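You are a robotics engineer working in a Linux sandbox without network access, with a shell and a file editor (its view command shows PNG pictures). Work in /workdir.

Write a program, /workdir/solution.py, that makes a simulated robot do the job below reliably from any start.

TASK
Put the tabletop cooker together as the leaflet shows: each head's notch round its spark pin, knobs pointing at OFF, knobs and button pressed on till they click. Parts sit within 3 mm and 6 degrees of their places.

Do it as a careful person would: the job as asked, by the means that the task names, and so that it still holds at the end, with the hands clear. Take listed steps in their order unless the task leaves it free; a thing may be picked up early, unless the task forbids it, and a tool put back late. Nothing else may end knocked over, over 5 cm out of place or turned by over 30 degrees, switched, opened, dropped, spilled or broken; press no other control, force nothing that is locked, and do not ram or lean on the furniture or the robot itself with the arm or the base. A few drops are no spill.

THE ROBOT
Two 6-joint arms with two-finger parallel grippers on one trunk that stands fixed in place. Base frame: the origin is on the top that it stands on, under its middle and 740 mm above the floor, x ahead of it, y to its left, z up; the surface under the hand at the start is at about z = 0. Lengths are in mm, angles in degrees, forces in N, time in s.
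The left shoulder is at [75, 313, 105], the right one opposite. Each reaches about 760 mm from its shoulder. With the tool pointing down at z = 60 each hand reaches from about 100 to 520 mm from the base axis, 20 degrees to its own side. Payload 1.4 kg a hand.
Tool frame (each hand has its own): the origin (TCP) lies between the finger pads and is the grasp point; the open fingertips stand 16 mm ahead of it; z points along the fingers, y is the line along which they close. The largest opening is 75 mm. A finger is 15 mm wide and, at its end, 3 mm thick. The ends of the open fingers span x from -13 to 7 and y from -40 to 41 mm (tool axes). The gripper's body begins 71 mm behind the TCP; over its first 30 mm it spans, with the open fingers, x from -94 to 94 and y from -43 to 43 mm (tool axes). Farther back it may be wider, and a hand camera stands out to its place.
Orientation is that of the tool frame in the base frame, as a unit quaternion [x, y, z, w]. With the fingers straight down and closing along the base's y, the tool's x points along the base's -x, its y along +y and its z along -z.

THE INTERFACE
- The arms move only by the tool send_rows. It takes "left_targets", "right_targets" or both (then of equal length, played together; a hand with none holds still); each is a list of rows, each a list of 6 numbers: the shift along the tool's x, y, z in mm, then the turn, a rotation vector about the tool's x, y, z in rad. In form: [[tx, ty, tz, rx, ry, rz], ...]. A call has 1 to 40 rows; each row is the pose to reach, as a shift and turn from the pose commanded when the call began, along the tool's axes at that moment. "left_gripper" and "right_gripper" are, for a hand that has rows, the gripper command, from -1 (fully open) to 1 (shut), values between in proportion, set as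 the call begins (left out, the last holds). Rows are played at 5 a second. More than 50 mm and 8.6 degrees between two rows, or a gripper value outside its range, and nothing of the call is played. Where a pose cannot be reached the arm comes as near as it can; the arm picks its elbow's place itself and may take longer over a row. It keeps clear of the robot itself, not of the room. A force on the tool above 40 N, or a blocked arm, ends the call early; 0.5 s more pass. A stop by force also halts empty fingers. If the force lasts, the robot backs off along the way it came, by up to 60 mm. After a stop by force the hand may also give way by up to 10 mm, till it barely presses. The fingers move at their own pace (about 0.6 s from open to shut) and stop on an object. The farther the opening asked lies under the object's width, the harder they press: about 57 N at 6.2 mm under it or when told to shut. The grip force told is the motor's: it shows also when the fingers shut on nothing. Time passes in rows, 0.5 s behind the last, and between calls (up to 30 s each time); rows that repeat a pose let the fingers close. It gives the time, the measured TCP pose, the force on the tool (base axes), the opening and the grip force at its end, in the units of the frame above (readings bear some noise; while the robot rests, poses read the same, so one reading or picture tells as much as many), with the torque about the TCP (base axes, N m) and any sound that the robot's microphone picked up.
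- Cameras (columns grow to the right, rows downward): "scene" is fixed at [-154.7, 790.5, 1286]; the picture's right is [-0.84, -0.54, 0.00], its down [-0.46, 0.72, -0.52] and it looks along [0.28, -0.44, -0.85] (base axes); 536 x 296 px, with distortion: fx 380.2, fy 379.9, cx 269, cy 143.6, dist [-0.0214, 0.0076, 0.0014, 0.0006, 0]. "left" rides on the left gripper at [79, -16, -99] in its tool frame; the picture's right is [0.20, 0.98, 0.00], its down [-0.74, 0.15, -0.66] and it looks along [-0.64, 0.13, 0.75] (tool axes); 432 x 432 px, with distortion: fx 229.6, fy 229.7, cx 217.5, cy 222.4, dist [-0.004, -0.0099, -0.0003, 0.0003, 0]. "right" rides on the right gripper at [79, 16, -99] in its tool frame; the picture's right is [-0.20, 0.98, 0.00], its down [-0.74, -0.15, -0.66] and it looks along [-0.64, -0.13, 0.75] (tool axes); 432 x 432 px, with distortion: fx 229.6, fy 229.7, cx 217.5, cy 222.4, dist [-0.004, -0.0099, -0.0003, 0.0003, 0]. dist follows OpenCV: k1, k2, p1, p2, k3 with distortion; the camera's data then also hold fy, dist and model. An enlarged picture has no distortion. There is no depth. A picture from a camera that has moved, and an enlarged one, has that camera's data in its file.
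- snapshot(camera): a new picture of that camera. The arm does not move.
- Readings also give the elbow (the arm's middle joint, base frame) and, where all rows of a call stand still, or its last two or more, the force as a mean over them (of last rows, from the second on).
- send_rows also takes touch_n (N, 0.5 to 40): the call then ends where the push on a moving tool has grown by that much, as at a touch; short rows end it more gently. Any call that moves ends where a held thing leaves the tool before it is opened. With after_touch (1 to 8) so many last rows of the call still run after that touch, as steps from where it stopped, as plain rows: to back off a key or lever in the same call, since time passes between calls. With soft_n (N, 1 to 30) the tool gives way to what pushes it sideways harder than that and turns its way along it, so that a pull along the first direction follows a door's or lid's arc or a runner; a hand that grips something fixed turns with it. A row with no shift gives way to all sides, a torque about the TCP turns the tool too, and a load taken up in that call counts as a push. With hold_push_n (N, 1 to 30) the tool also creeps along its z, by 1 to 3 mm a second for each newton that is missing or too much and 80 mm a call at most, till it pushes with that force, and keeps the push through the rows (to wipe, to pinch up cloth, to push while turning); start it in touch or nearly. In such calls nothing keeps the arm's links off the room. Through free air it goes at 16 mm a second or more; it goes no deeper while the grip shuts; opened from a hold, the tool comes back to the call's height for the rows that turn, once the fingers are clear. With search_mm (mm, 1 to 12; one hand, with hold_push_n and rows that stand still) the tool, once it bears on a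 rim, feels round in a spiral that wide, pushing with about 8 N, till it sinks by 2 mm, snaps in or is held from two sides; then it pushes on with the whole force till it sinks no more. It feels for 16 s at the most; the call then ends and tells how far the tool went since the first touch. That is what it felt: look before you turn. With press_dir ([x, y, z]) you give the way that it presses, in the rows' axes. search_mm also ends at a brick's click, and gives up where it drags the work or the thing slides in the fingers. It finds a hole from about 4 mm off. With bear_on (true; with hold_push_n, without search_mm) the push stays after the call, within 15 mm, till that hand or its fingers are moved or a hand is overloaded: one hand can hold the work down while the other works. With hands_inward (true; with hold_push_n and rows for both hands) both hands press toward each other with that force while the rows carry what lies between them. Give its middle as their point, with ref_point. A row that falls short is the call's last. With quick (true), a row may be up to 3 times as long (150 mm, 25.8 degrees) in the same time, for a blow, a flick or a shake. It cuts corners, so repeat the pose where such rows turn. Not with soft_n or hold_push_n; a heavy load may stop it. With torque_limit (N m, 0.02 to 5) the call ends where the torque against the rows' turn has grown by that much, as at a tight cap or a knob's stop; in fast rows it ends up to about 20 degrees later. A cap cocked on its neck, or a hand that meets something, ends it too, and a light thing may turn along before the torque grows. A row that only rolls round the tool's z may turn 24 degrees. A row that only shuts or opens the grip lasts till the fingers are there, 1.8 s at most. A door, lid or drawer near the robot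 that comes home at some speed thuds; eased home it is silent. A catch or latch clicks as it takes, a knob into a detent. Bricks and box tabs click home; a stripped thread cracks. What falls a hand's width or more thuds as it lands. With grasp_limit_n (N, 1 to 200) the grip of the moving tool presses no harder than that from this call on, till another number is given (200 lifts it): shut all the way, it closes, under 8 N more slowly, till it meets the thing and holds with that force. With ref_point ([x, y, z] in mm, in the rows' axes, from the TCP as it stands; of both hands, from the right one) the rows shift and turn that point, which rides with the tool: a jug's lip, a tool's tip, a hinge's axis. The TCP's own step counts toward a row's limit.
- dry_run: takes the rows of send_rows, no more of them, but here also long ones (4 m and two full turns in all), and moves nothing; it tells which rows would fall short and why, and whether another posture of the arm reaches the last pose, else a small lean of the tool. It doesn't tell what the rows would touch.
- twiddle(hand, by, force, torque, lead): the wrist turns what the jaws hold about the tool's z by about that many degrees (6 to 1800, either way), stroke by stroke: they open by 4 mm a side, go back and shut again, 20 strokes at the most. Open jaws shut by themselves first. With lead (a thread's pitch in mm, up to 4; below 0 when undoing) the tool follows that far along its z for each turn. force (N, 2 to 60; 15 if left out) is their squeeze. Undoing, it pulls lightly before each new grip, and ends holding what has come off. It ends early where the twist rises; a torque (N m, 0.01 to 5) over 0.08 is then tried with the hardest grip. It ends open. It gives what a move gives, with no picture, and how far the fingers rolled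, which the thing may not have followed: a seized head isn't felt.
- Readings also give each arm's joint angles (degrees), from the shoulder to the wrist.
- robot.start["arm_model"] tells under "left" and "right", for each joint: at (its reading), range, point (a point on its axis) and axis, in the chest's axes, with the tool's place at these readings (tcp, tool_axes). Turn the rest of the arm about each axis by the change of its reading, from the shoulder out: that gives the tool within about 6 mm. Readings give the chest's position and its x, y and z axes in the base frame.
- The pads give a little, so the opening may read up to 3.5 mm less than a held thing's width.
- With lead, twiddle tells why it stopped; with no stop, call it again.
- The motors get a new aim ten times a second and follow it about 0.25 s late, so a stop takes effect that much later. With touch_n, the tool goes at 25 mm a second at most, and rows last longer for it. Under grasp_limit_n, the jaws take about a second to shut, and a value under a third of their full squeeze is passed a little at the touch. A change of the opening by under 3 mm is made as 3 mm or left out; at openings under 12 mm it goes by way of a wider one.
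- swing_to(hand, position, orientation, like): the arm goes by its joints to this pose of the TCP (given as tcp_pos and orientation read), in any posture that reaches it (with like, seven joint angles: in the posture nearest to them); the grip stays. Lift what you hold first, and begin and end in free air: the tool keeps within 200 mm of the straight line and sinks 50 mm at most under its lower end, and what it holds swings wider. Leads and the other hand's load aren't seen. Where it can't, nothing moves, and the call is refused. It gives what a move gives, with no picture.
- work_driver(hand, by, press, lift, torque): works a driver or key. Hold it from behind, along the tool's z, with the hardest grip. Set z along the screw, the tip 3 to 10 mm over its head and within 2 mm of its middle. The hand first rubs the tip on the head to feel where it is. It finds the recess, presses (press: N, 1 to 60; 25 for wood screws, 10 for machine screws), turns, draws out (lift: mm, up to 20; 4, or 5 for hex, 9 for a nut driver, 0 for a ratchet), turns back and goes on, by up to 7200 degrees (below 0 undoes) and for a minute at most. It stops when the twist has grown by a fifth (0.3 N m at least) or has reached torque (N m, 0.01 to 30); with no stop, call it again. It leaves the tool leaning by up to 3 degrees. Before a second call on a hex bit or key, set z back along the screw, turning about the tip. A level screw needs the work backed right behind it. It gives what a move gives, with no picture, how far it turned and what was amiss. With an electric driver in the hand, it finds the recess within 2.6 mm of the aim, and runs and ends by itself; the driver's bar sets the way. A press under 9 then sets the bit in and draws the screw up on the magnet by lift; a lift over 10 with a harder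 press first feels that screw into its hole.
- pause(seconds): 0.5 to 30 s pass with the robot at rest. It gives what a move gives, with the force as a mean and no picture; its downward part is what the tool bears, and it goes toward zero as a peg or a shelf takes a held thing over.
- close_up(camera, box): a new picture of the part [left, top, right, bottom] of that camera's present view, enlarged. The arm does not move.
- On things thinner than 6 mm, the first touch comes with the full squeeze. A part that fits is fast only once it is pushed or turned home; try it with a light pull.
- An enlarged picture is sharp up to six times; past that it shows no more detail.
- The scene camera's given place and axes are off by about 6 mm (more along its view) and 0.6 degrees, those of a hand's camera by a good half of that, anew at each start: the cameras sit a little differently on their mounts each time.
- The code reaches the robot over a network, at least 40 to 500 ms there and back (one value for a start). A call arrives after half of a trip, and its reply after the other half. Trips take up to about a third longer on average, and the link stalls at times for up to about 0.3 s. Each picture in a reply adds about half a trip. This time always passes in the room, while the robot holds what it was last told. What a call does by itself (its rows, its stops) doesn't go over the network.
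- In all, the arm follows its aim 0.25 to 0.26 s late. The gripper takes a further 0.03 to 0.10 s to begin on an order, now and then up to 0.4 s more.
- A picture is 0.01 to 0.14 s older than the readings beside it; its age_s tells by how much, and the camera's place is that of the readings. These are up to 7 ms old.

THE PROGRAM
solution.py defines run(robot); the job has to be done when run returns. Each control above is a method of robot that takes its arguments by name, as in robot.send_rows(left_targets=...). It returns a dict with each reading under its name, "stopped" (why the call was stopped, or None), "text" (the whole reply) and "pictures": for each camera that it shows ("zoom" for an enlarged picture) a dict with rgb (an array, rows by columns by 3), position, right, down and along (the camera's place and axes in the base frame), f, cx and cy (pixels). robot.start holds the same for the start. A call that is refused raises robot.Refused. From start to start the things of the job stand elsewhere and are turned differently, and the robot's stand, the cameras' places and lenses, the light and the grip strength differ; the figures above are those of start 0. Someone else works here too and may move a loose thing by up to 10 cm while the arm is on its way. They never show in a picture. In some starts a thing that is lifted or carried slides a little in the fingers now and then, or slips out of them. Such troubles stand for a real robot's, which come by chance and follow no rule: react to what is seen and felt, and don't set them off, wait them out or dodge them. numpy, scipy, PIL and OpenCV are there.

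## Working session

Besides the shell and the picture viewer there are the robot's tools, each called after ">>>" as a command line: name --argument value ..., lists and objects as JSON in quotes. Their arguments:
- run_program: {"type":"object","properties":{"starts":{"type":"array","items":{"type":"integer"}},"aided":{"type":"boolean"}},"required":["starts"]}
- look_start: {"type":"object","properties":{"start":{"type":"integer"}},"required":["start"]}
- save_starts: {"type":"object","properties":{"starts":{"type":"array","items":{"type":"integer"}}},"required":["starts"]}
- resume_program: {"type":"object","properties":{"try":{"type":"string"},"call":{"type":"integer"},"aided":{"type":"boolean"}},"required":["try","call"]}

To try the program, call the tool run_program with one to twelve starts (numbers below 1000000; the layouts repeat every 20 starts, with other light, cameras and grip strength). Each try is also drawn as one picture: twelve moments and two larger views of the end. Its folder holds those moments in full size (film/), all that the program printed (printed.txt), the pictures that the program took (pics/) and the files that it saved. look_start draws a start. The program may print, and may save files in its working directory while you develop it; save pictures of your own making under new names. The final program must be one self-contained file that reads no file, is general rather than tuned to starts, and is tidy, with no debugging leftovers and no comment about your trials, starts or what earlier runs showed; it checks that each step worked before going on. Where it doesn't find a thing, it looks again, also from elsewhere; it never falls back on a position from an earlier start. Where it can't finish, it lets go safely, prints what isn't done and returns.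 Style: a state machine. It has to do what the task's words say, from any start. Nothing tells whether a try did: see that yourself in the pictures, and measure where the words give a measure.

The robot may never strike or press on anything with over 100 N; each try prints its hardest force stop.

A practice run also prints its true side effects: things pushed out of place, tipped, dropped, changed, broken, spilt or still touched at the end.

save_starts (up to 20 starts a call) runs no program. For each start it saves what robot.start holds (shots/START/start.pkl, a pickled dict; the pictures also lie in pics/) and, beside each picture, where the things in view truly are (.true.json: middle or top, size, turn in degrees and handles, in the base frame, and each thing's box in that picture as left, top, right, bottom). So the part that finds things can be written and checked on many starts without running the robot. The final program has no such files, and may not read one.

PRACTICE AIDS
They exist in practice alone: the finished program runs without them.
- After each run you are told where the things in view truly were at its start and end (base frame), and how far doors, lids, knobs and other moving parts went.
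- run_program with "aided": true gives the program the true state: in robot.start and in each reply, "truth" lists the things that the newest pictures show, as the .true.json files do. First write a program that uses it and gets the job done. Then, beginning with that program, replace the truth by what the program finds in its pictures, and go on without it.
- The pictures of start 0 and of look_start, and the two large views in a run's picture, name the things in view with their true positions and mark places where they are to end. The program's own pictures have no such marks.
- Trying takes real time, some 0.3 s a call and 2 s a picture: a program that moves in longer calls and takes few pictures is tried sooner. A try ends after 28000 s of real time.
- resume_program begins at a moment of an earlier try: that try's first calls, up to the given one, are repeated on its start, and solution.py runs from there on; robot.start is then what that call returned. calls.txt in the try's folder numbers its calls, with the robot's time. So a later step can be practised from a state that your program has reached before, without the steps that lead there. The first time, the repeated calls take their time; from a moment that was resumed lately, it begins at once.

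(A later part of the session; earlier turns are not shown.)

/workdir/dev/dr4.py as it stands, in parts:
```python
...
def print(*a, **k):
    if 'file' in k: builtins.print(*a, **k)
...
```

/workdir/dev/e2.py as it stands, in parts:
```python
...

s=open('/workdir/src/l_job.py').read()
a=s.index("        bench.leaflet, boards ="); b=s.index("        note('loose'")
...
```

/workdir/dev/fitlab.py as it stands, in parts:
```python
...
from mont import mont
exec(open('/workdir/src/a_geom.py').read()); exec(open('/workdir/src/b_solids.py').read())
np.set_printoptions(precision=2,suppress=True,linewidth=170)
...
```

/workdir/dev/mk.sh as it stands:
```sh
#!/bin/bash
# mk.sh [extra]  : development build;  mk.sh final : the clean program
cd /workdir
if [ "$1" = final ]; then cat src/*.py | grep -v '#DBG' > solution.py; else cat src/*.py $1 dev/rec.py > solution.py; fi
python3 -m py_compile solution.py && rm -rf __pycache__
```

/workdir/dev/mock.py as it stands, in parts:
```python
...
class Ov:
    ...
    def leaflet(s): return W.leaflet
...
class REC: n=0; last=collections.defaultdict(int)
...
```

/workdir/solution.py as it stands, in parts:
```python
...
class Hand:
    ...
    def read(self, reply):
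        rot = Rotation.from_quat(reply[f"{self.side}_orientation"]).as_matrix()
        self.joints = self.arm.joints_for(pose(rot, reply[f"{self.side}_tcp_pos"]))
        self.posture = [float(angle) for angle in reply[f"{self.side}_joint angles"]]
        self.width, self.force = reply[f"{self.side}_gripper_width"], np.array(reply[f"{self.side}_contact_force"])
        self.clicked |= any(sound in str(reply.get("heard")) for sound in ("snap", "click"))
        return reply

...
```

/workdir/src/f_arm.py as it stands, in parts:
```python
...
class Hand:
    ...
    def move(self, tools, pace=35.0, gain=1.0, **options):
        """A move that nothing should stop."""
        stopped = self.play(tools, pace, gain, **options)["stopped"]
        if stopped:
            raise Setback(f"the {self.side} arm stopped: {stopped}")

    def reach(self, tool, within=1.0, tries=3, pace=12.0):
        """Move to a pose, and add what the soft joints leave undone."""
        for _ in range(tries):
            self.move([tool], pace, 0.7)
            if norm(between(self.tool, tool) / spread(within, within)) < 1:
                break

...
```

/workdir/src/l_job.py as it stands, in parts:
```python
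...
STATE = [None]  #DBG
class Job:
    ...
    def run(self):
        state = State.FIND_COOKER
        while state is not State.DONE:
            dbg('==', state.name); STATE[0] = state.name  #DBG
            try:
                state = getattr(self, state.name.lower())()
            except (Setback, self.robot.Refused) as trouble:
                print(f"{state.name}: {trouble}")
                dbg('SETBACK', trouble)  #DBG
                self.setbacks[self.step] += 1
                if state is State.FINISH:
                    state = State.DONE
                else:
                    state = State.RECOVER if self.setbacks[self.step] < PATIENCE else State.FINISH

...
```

```bash
cd /workdir; cat src/f_arm.py src/i_find.py | grep -v '#DBG'
```

```text
# ---------------------------------------------------------------- the arms


class Setback(Exception):
    """A step did not work out."""


class Arm:
    """Kinematics. The joints, in degrees, are yaw, shoulder, elbow, wrist, sway and roll."""

    def __init__(self, model, chest):
        used = [0, 1, 3, 4, 5, 6]
        points, axes = np.array(model["point"])[used], unit(np.array(model["axis"])[used])
        crossing = points[4] + axes[4] * ((points[5] - points[4]) @ axes[4])
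        links = np.diff([*points[1:4], crossing], axis=0)
        self.base = np.r_[points[0, :2], points[1, 2]] + chest
        self.offset, self.lengths = norm(points[1, :2] - points[0, :2]), norm(links, axis=1)
        self.tip = np.array(model["tool_axes"]) @ (model["tcp"] - crossing)
        crank = np.degrees(np.arccos(unit(links[0]) @ unit(links[1]))) - model["at"][3]
        self.limits = np.array(model["range"])[used] + np.array([0, 0, crank, -crank, -90, 0])[:, None]
        self.limits[0], self.limits[1:3, 0] = (-110, 110), (-42, 12)

    def tool_at(self, joints):
        m = pose(at=self.base) @ turn("z", joints[0]) @ shift(x=self.offset)
        for angle, length in zip(joints[1:4], self.lengths):
            m = m @ turn("y", angle) @ shift(z=length)
        return m @ turn("x", joints[4]) @ turn("z", joints[5]) @ pose(at=self.tip)

    def joints_for(self, tools):
        """Out of reach the elbow comes out under its limit, and the other joints suit an elbow at that limit."""
        rot = tools[..., :3, :3]
        x, y, z = np.moveaxis(tools[..., :3, 3] - rot @ self.tip - self.base, -1, 0)
        yaw = np.arctan2(y, x)
        cos, sin = np.cos(yaw)[..., None], np.sin(yaw)[..., None]
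        ahead, aside = cos * rot[..., 0, :] + sin * rot[..., 1, :], cos * rot[..., 1, :] - sin * rot[..., 0, :]
        dip = np.arctan2(ahead[..., 2], rot[..., 2, 2]) % (2 * np.pi)
        upper, fore, last = self.lengths
        out, up = np.hypot(x, y) - self.offset - last * np.sin(dip), z - last * np.cos(dip)
        elbow = np.arccos(np.clip((out ** 2 + up ** 2 - upper ** 2 - fore ** 2) / (2 * upper * fore), -1, 1))
        bent = np.maximum(elbow, np.radians(self.limits[2, 0] + 0.7))
        shoulder = np.arctan2(out, up) - np.arctan2(fore * np.sin(bent), upper + fore * np.cos(bent))
        sway, roll = -np.arcsin(np.clip(aside[..., 2], -1, 1)), np.arctan2(aside[..., 0], aside[..., 1])
        return np.degrees(np.stack([yaw, shoulder, elbow, dip - shoulder - bent, sway, roll], -1))

    def slack(self, joints):
        """About how many degrees the joints keep from their limits, and the hand from the arm's own foot."""
        angles = np.radians(joints.reshape(-1, 6))
        dips = angles[:, 1:4].cumsum(1)
        wrist = np.c_[self.offset + np.sin(dips) @ self.lengths, np.zeros(len(dips)), np.cos(dips) @ self.lengths]
        rot = Rotation.from_euler("YXZ", np.c_[dips[:, 2], angles[:, 4:]]).as_matrix()
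        x, y, z = (wrist[..., None] + rot @ (self.tip + HAND_CORNERS).T).transpose(1, 0, 2)
        gap = norm([x, y, np.maximum(0, z - 85)], axis=0).min(1).reshape(joints.shape[:-1]) - 89
        return np.minimum(gap, np.minimum(joints - self.limits[:, 0], self.limits[:, 1] - joints).min(-1))

    def rows(self, start, track):
        """A track of joint angles as the robot takes it: shifts and turns from the tool's pose at the start."""
        origin = inv(self.tool_at(start))
        return [between(np.eye(4), origin @ self.tool_at(joints)).tolist() for joints in track]

    def bearing(self, point):
        return np.degrees(np.arctan2(point[1] - self.base[1], point[0] - self.base[0]))


def pointing(yaw, lean):
    """The tool pointing down with its camera looking toward yaw, the fingers leaning that way."""
    return turn("z", yaw) @ turn("y", 180 - lean)


class Hand:
    """An arm with its gripper and camera. bias, drift and mount correct what the motors read."""

    def __init__(self, robot, side):
        self.robot, self.side = robot, side
        self.arm = Arm(robot.start["arm_model"][side], robot.start["chest position"])
        self.outward = np.sign(self.arm.base[1])
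        self.bias, self.drift = np.zeros(6), np.eye(4)
        self.clicked = self.short = self.adrift = False
        self.failures = []
        self.read(robot.start)
        self.sent, self.lead = self.joints, np.zeros(6)
        self.lens = robot.start["pictures"][side]
        self.told_mount = self.mount = inv(self.tool) @ camera_of(self.lens)

    @property
    def tool(self):
        return self.tool_at(self.joints)

    def tool_at(self, joints):
        return self.drift @ self.arm.tool_at(joints + self.bias)

    def joints_for(self, tools):
        return self.arm.joints_for(inv(self.drift) @ np.asarray(tools)) - self.bias

    def correct(self, bias, offset):
        """Take on the joints' biases, and the offset that the tool has in the middle of its reach."""
        middle = np.array([0.0, 25, 60, 95, 0, 0])
        moved = between(self.arm.tool_at(middle), self.arm.tool_at(middle + bias))[:3]
        self.bias, self.drift = bias, pose(at=offset - moved)

    def slack(self, tools):
        return self.arm.slack(self.joints_for(tools)) - 2.0

    def clears_itself(self, tool):
        """Whether the folded arm can stand at the pose, and a little nearer to its foot, without meeting the robot."""
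        joints = self.joints_for(shift(*3 * unit(self.arm.base[:2] - tool[:2, 3])) @ tool)
        if joints[2] < 118:
            return True
        reply = self.robot.dry_run(**{f"{self.side}_targets": self.arm.rows(self.sent, [joints])})
        return "no clear posture" not in reply["text"]

    def failure(self, tool, reason):
        """A setback that is laid to the arm's posture, so that the next plan tries another."""
        self.failures.append(self.joints_for(tool))
        return Setback(reason)

    def read(self, reply):
        rot = Rotation.from_quat(reply[f"{self.side}_orientation"]).as_matrix()
        self.joints = self.arm.joints_for(pose(rot, reply[f"{self.side}_tcp_pos"]))
        self.posture = [float(angle) for angle in reply[f"{self.side}_joint angles"]]
        self.width, self.force = reply[f"{self.side}_gripper_width"], np.array(reply[f"{self.side}_contact_force"])
        self.clicked |= any(sound in str(reply.get("heard")) for sound in ("snap", "click"))
        return reply

    def play(self, tools, pace=35.0, gain=1.0, width=None, **options):
        """Move through the tool poses, by at most pace mm a row. Returns the last reply.

        The soft joints rest beside what they are sent, so they are sent ahead by a lead.
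        gain tells how far that lead is renewed from the gap that they show now, unless that
        gap is so wide that the hand must be leaning on something.
        """
        gap = self.sent - self.joints
        self.lead = self.lead + gain * (gap * (abs(gap) < [2, 3, 5, 6, 4, 4]).all() - self.lead)
        track = [self.sent]
        for goal in np.clip(self.joints_for(tools) + self.lead, *(self.arm.limits + [0.7, -0.7]).T):
            way = [self.arm.tool_at(joints) for joints in np.linspace(track[-1], goal, 5)]
            steps = norm(np.reshape([between(a, b) for a, b in zip(way, way[1:])], (-1, 2, 3)), axis=2)
            count = 1 + int(len(steps) * (steps / [pace, np.radians(7.5)]).max())
            track.extend(np.linspace(track[-1], goal, count + 1)[1:])
        for first in range(1, len(track), 40):
            options[f"{self.side}_targets"] = self.arm.rows(track[first - 1], track[first:first + 40])
            if width is not None:
                options[f"{self.side}_gripper"] = float(np.clip(1 - 2 * width / OPEN, -1, 1))
            reply = self.read(self.robot.send_rows(**options))
            self.short = "out of reach" in reply["text"]
            if reply["stopped"] or self.short:
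                self.lead *= not reply["stopped"]
                self.sent, self.adrift = self.joints + self.lead, True
                return reply
        self.sent = track[-1]
        return reply

    def anchor(self):
        """Rows count from the last aim, which a move that ends early leaves unknown. Give the robot a known one."""
        if self.adrift:
            aim = self.joints + self.lead
            tool = self.arm.tool_at(aim)
            with contextlib.suppress(self.robot.Refused):
                self.read(self.robot.swing_to(hand=self.side, position=tool[:3, 3].tolist(), like=self.posture,
                                              orientation=Rotation.from_matrix(tool[:3, :3]).as_quat().tolist()))
                self.sent, self.adrift = aim, False

    def move(self, tools, pace=35.0, gain=1.0, **options):
        """A move that nothing should stop."""
        stopped = self.play(tools, pace, gain, **options)["stopped"]
        if stopped:
            raise Setback(f"the {self.side} arm stopped: {stopped}")

    def reach(self, tool, within=1.0, tries=3, pace=12.0):
        """Move to a pose, and add what the soft joints leave undone."""
        for _ in range(tries):
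            self.move([tool], pace, 0.7)
            if norm(between(self.tool, tool) / spread(within, within)) < 1:
                break

    def settle(self, tool):
        """Come down to a pose with every joint going the same way each time, to take up their play."""
        self.move([self.tool_at(self.joints_for(tool) + [0.7, -0.8, -1.0, 3, 2, 2]), shift(z=4) @ tool,
                   shift(z=1.5) @ tool, tool], 8, 0.5)

    def grip(self, width):
        self.play([self.tool_at(self.sent - self.lead)], gain=0, width=width)

    def relax(self):
        """Stop pushing on whatever the hand has met."""
        self.play([self.tool], gain=0)

    def look(self, point=None, radius=0.0):
        """A new picture: the whole view, or enlarged to the radius round a point."""
        if point is None:
            picture = self.robot.snapshot(camera=self.side)["pictures"][self.side]
        else:
            whole = View(self.lens, self.tool @ self.mount)
            ball = whole.project(point + radius * unit(np.array(list(itertools.product((-1, 0, 1), repeat=3)))))
            low, high = np.clip([ball.min(0), ball.max(0)], 0, whole.size)
            half = int(max((high - low).max(), whole.size[0] / 6) / 2)
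            u, v = np.clip((low + high) / 2, half, whole.size - half).astype(int).tolist()
            reply = self.robot.close_up(camera=self.side, box=[u - half, v - half, u + half, v + half])
            picture = reply["pictures"]["zoom"]
        self.joints = self.arm.joints_for(camera_of(picture) @ inv(self.told_mount))
        return self.view_of(picture)

    def view_of(self, picture):
        """The picture as the present calibration places it."""
        tool = self.tool_at(self.arm.joints_for(camera_of(picture) @ inv(self.told_mount)))
        own = [finger.corners for finger in fingers(round(self.width))] + [SLIDE_RAIL]
        return View(picture, tool @ self.mount, [apply(tool, corners) for corners in own])


def camera_of(picture):
    axes = np.c_[picture["right"], picture["down"], picture["along"]]
    return pose(Rotation.from_matrix(axes).as_matrix(), picture["position"])


# ---------------------------------------------------------------- finding things on the table


def cells_under(where, half_x, half_y):
    return (abs(apply(inv(where), GRID)[..., :2]) < [half_x, half_y]).all(2)


class Overview:
    """Several views blended into one picture of the table and the cooker's top from above."""

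    def __init__(self, views, cooker):
        self.cooker, self.on_cooker = cooker, cells_under(cooker, 120, 160)
        self.level = np.where(self.on_cooker, TOP + 9, BOARD + 8)
        total, weights = 1e-9, 1e-9
        for view in views:
            colours, shown = from_above(view, self.level[..., None])
            eye = apply(inv(cooker), view.camera[:3, 3])
            rays = apply(inv(cooker), GRID[shown] + np.outer(self.level[shown], UP)) - eye
            shown[shown] = first_hit(CASING, eye, unit(rays)) > norm(rays, axis=1)
            weight = shown * unit(GRID - view.camera[:3, 3])[..., 2] ** 16
            total, weights = total + colours * weight[..., None], weights + weight[..., None]
        self.shown, self.colours = weights[..., 0] > 1e-7, np.log(total / weights).astype(np.float32)
        self.colours[~self.shown] = np.median(self.colours[self.shown], axis=0)
        red, green, blue = np.moveaxis(self.colours, 2, 0)
        self.light, self.warm = self.colours.max(2), red - blue
        self.red, self.yellow = red - green - np.maximum(green - blue, 0), green - blue - 1.5 * (red - green)
        wood = np.median(self.warm[self.shown & ~self.on_cooker & (GRID[..., 0] < cooker[0, 3] - 150)])
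        self.pale = np.where(self.shown & ~self.on_cooker, self.warm < wood - 0.42, 0.3)

    def pale_sheet(self, depth, width, yaw):
        """How well a pale rectangle fits round each cell, given as the middle of its near edge."""
        x, y = np.tensordot(turn("z", -yaw)[:2, :2], patch(np.hypot(depth, width / 2) + 20), 1)
        beyond = np.maximum(abs(x - depth / 2) - depth / 2, abs(y) - width / 2)
        return self.contrast(self.pale, abs(beyond + 8) < 8, abs(beyond - 8) < 8)

    def leaflet(self):
        """The pose of the middle of the leaflet's foot, behind the cooker."""
        score = np.where(cells_under(self.cooker @ shift(230), 115, 150), self.pale_sheet(100, 420, 0), -1)
        return shift(*GRID[peaks(score, 0, -2, 1)[0]])

    def ground(self):
        """The heights of the bare table and of the drying boards on it."""
        yaws, heights = range(-10, 11, 2), np.zeros(CELLS)
        scores = np.array([self.pale_sheet(320, 250, yaw) for yaw in yaws])
        for cell in peaks(scores.max(0), 300, 0.4, 2):
            heights[cells_under(shift(*GRID[cell]) @ turn("z", yaws[scores.argmax(0)[cell]]) @ shift(163), 161, 126)] = BOARD
        return heights

    def contrast(self, feature, inside, *outsides):
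        return mean_over(feature, inside) - np.max([mean_over(feature, mask) for mask in outsides], axis=0)

    def blob(self, feature, inside, clear):
        """How far the feature stands out in the mask from each quarter of a ring round it."""
        (x, y), ring = patch(clear + 6), disc(clear + 6, clear)
        around = np.sort([mean_over(feature, ring * (a > abs(b))) for a, b in ((x, y), (-x, y), (y, x), (-y, x))], 0)
        return mean_over(feature, inside) - around[2:].mean(0)

    def circle(self, radius):
        """How well edges run round each cell at the radius, up to 1."""
        gx, gy = (cv2.Sobel(self.colours, -1, *order) / 8 for order in ((0, 1), (1, 0)))
        edges = ((gx + 1j * gy) ** 2).sum(2)
        edges /= abs(edges) + 0.003
        (x, y), ring = patch(radius + 2.5), disc(radius + 2.5, radius - 2.5)
        kernel = ring * np.exp(2j * np.arctan2(y, x)) / ring.sum()
        return sum(cv2.filter2D(part(edges).copy(), -1, part(kernel).copy()) for part in (np.real, np.imag))

    def frames(self, yaws):
        scores = []
        for yaw in yaws:
            x, y = np.tensordot(turn("z", -yaw)[:2, :2], patch(100), 1)
            bars = [self.contrast(-self.light, *((abs(a - at) < 4) & (abs(b) < 48) for at in (58, 44, 72)))
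                    for a, b in ((x, y), (-x, y), (y, x), (-y, x))]
            scores.append(np.sort(bars, 0)[:2].mean(0))
        return np.array(scores)

    def guesses(self, kind, leaflet, fall=None):
        """Poses at which a part of this kind may lie, the likeliest first. fall: where one may have fallen."""
        yaws, brass = np.zeros(CELLS), np.maximum(self.contrast(self.yellow, disc(23, 17), disc(35, 29)), 0)
        if kind is DRIP_RING:
            score = np.minimum(self.circle(53), self.circle(32))
        elif kind is HEAD:
            score = np.minimum(self.circle(28), self.blob(-self.light, disc(9), 16)) - brass
        elif kind is FLAME_RING:
            score = self.contrast(self.yellow, disc(23, 17), disc(10), disc(35, 29))
        elif kind is LID:
            score = self.circle(26) + self.blob(-self.light, disc(22, 12), 30) / 5 - np.maximum(self.circle(53), 0) / 3 - brass
        elif kind is SUPPORT:
            scores = self.frames(range(0, 90, 6))
            score, yaws = scores.max(0), 6 * scores.argmax(0)
        elif kind is KNOB:
            score = self.blob(-self.light, disc(18, 10), 24) / 2 + self.circle(19) / 4
        else:
            score = self.blob(self.red, disc(9), 20) / 2
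        if fall is not None:
            score = np.maximum(score, 0) + 0.2 * np.exp(-(norm(GRID[..., :2] - fall[:2, 3], axis=2) / 70) ** 2)
        seen = (mean_over(self.shown, disc(30)) > 0.85) & (GRID[..., 0] > 105)
        seen &= cells_under(self.cooker, 330, 570) & ~cells_under(leaflet @ shift(310), 300, 210)
        return [shift(*GRID[cell][:2], self.level[cell] - 9) @ turn("z", yaws[cell])
                for cell in peaks(np.where(seen, score, 0), 36, 0.12, 12)]


def cooker_near(view, guess, reach):
    """The fit of the cooker from a rough guess, in a view whose camera may be some degrees off."""
    guesses = [guess @ turn(axis, angle) for axis in "xyz" for angle in (-4, 4)]
    found = fits_near([view], FITTINGS, guesses, reach, spread(15, 4), blur=(4, 2.5, 1.2, 0.6))[0]
    return fit([view], FITTINGS, found.pose, spread(15, 4), blur=(2.5, 1.2, 0.6))


def mark_shown(view, kind, where):
    """How clearly a part at this pose shows what tells its kind and which way round it lies, from 0 to 1."""
    def tones(x, y, z):
        return np.maximum(view.colours(view.project(apply(where, np.dstack(np.broadcast_arrays(x, y, z))))).mean(2), 0)

    eye = unit(apply(inv(where), view.camera[:3, 3]))
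    if kind is KNOB and eye[2] > 0.3:
        pointer, *sides = np.log(tones([6, 9, 12, 15], np.c_[[0, -2.9, 2.9]], 27) + 10)
        return np.clip(2 * (pointer - np.max(sides, 0)), 0, 1).mean()
    if kind is FLAME_RING:
        wall = 23 * np.exp(1j * (np.arctan2(eye[1], eye[0]) + np.linspace(-0.8, 0.8, 100)))
        ports, skirt = abs(np.diff(tones(wall.real, wall.imag, np.c_[[9.5, 10.5, 3.7, 4.7]]))).reshape(2, -1).mean(1)
        return np.clip(2 * ports / (ports + skirt + 1e-6) - 0.5, 0, 1)
    if kind is LID:
        x, y = np.mgrid[-24:24:0.5, -24:24:0.5]
        slopes = np.hypot(*np.gradient(np.log(cv2.GaussianBlur(tones(x, y, kind.height), (0, 0), 2) + 30), 0.5))
        plain = np.clip(2 - np.percentile(slopes[np.hypot(x, y) < 20], 90) / 0.075, 0, 1)
        rings = np.outer(np.arange(8, 18.1, 0.5), np.exp(1j * np.radians(range(0, 360, 3))))
        sectors = tones(rings.real, rings.imag, 18.8 * (eye[2] > 0)).reshape(len(rings), 8, -1).mean(2)
        face, rim = abs(sectors[3:] - sectors[:-3]).reshape(2, -1, 8).max(1)
        boss = np.clip(np.median(rim / (face + 0.3)) - 1.2, 0, 1)
        return plain * (1 - boss if eye[2] > 0 else boss)
    if kind is HEAD:
        _, lower_notch, upper_notch = kind.solids
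        return Outline(view, [upper_notch if eye[2] > 0 else lower_notch], where).agreement()
    return 1.0


def grounded(kind, rot):
    """The pose of a part that is turned so and touches the level ground, its middle over the origin."""
    return shift(*-apply(rot, kind.middle)[:2], -apply(rot, kind.skin)[:, 2].min()) @ rot


def rests(kind, tilts, heights, pitch):
    """Poses of a part that is tilted in all directions, about pitch degrees apart."""
    for tilt in tilts:
        for way in np.linspace(0, 360, 1 + int(360 * np.sin(np.radians(tilt)) / pitch), endpoint=False):
            spins = {KNOB: range(0, 180, 15) if tilt < 100 else [90], SUPPORT: np.arange(-6, 7, 3) - way}.get(kind, [-way])
            for spin, height in itertools.product(spins, heights):
                yield shift(z=height) @ grounded(kind, turn("z", way) @ turn("y", tilt) @ turn("z", spin))


def poses_of(views, kind, guess, others, fallen):
    """The ways in which a loose part may lie near the guess. One that has fallen may lie any way up."""
    tilt = np.degrees(np.arcsin(min(BOARD / kind.radius, 0.42)))
    groups = [rests(kind, [0], (-10, -5, 0, 5), 1), rests(kind, [tilt], (-10, -4), tilt * 0.7)]
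    if fallen:
        groups += [rests(kind, tilts, (-9, 0, 12), 16) for tilts in ((20, 38, 56), (73, 90), (108, 126, 144), (162, 180))]
    yaws = sorted(range(0, 360, 3), key=lambda yaw: abs(wrap(yaw, 180))) if kind.period == 360 else [0]
    for group in groups:
        for found in fits_near(views, kind.solids, [guess @ rest for rest in group], 25, spread(10, 8), others)[:3]:
            where = max((found.pose @ turn("z", yaw) for yaw in yaws), key=lambda m: mark_shown(views[0], kind, m))
            found = fit(views, kind.solids, where, spread(5, 5), others, blur=(2.0, 1.5, 0.8, 0.4))
            if found.count > 25:
                yield found.pose


def likeness(views, kind, where, others):
    """How well the views bear out, each by itself, that a part lies at this pose; 1 at best.

    It counts against the pose if little of the part shows, if a black part is not black
    there, and if the views disagree on its place.
    """
    ratings, places = [], []
    for view in views:
        found = fits_near([view], kind.solids, [where], 8, spread(4, 1), others)[0]
        whole, across = Outline(view, kind.solids, found.pose), np.c_[[-2, 8]] * view.scale(where[:3, 3])
        if not len(whole.uv):
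            return 0.0
        inner, outer = view.colours(whole.uv + whole.normals * across[..., None])
        black = (inner.max(1) < 0.8 * outer.max(1)) & (inner[:, 0] < 1.6 * inner[:, 2] + 5)
        shown = found.count / len(whole.uv) * np.mean(black | ~whole.dark)
        ratings.append(found.support * whole.evenness() * min(1.0, shown / 0.7) ** 0.6
                       * (1 + mark_shown(view, kind, found.pose)) / 2)
        places.append(found.pose[:3, 3])
    return np.mean(ratings) - 0.025 * max(0.0, norm(places[0] - places[-1]) - 4) - tilt_of(where) / 6000
```

```bash
cd /workdir; python3 - <<'E'
p='src/a_geom.py'; s=open(p).read()
if not s.startswith('"""'):
    s='''"""Put the tabletop cooker together in the order of its leaflet.

The hand cameras find the cooker and its parts by fitting their outlines to the edges in the pictures.
Each part is taken, steered over its seat by sight, lowered or pressed home, and then looked at once more.
After any setback the table is surveyed anew. The state machine is the class Job at the end.
"""
'''+s
    open(p,'w').write(s)
p='src/l_job.py'; s=open(p).read()
s=s.replace("except (Setback, self.robot.Refused) as trouble:","except (Setback, self.robot.Refused, np.linalg.LinAlgError) as trouble:")
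open(p,'w').write(s)
E
dev/mk.sh final; python3 - <<'E'
import ast,re,collections
s=open('/workdir/solution.py').read(); t=ast.parse(s)
words=collections.Counter(re.findall(r'[A-Za-z_]\w*',s))
names={n.name for n in ast.walk(t) if isinstance(n,(ast.FunctionDef,ast.ClassDef))}|{n.id for n in ast.walk(t) if isinstance(n,ast.Name) and isinstance(n.ctx,ast.Store)}|{n.attr for n in ast.walk(t) if isinstance(n,ast.Attribute) and isinstance(n.ctx,ast.Store)}
print('once:',[n for n in names if words[n]==1])
for f in ast.walk(t):
    if isinstance(f,ast.FunctionDef):
        st={n.id for n in ast.walk(f) if isinstance(n,ast.Name) and isinstance(n.ctx,ast.Store)}|{a.arg for a in f.args.args}
        ld={n.id for n in ast.walk(f) if isinstance(n,ast.Name) and isinstance(n.ctx,ast.Load)}
        u=st-ld-{'_','self'}
        if u: print(f.name,u)
print(max(map(len,s.splitlines())), re.findall(r'\b(?:dbg|note|truth|REC|STATE|pickle|open)\(',s))
E
grep -n "\.reach(" solution.py | cut -c1-100; cp -r src /tmp/src_027; cd dev; timeout 500 ./py mock.py 0 2 | tail -5; cd ..; dev/mk.sh final; md5sum solution.py; grep -c DBG solution.py
```

```text
once: ['check', 'carry', 'set_down', 'recover', 'find_cooker', 'align', 'survey', 'press', 'calibrate', 'finish', 'review', 'release']
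edges {'eye'}
edges {'eye'}
hit {'eye'}
142 []
1415:            hand.reach(part.pose @ stand, 2.0)
1586:        hand.reach(take, 1.2)
1678:        hand.reach(shift(z=9) @ self.home, 1.5)
1691:        hand.reach(hand.tool @ shift(z=-STAND_OFF), 5.0)
0 (17, 17) ok 13 max ('burner head', np.float64(6.6)) slack 2.0 [] 8s
1 (15, 19) ok 15 max ('knob', np.float64(12.0)) slack 2.1 [] 17s
caa212b99dcc8f79172a79c213ae8ce1  solution.py
0
```

```bash
cd /workdir; python3 - <<'E'
p='src/f_arm.py'; s=open(p).read()
s=s.replace("def reach(self, tool, within=1.0, tries=3, pace=12.0):","def reach(self, tool, within):").replace("for _ in range(tries):\n            self.move([tool], pace, 0.7)","for _ in range(3):\n            self.move([tool], 12, 0.7)")
open(p,'w').write(s)
E
grep -n -A8 "def reach" src/f_arm.py; dev/mk.sh final; md5sum solution.py
```

```text
169:    def reach(self, tool, within):
170-        """Move to a pose, and add what the soft joints leave undone."""
171-        for _ in range(3):
172-            self.move([tool], 12, 0.7)
173-            if norm(between(self.tool, tool) / spread(within, within)) < 1:
174-                break
175-
176-    def settle(self, tool):
177-        """Come down to a pose with every joint going the same way each time, to take up their play."""
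bfc4932d4f416a6330d43e5b300eed53  solution.py
```

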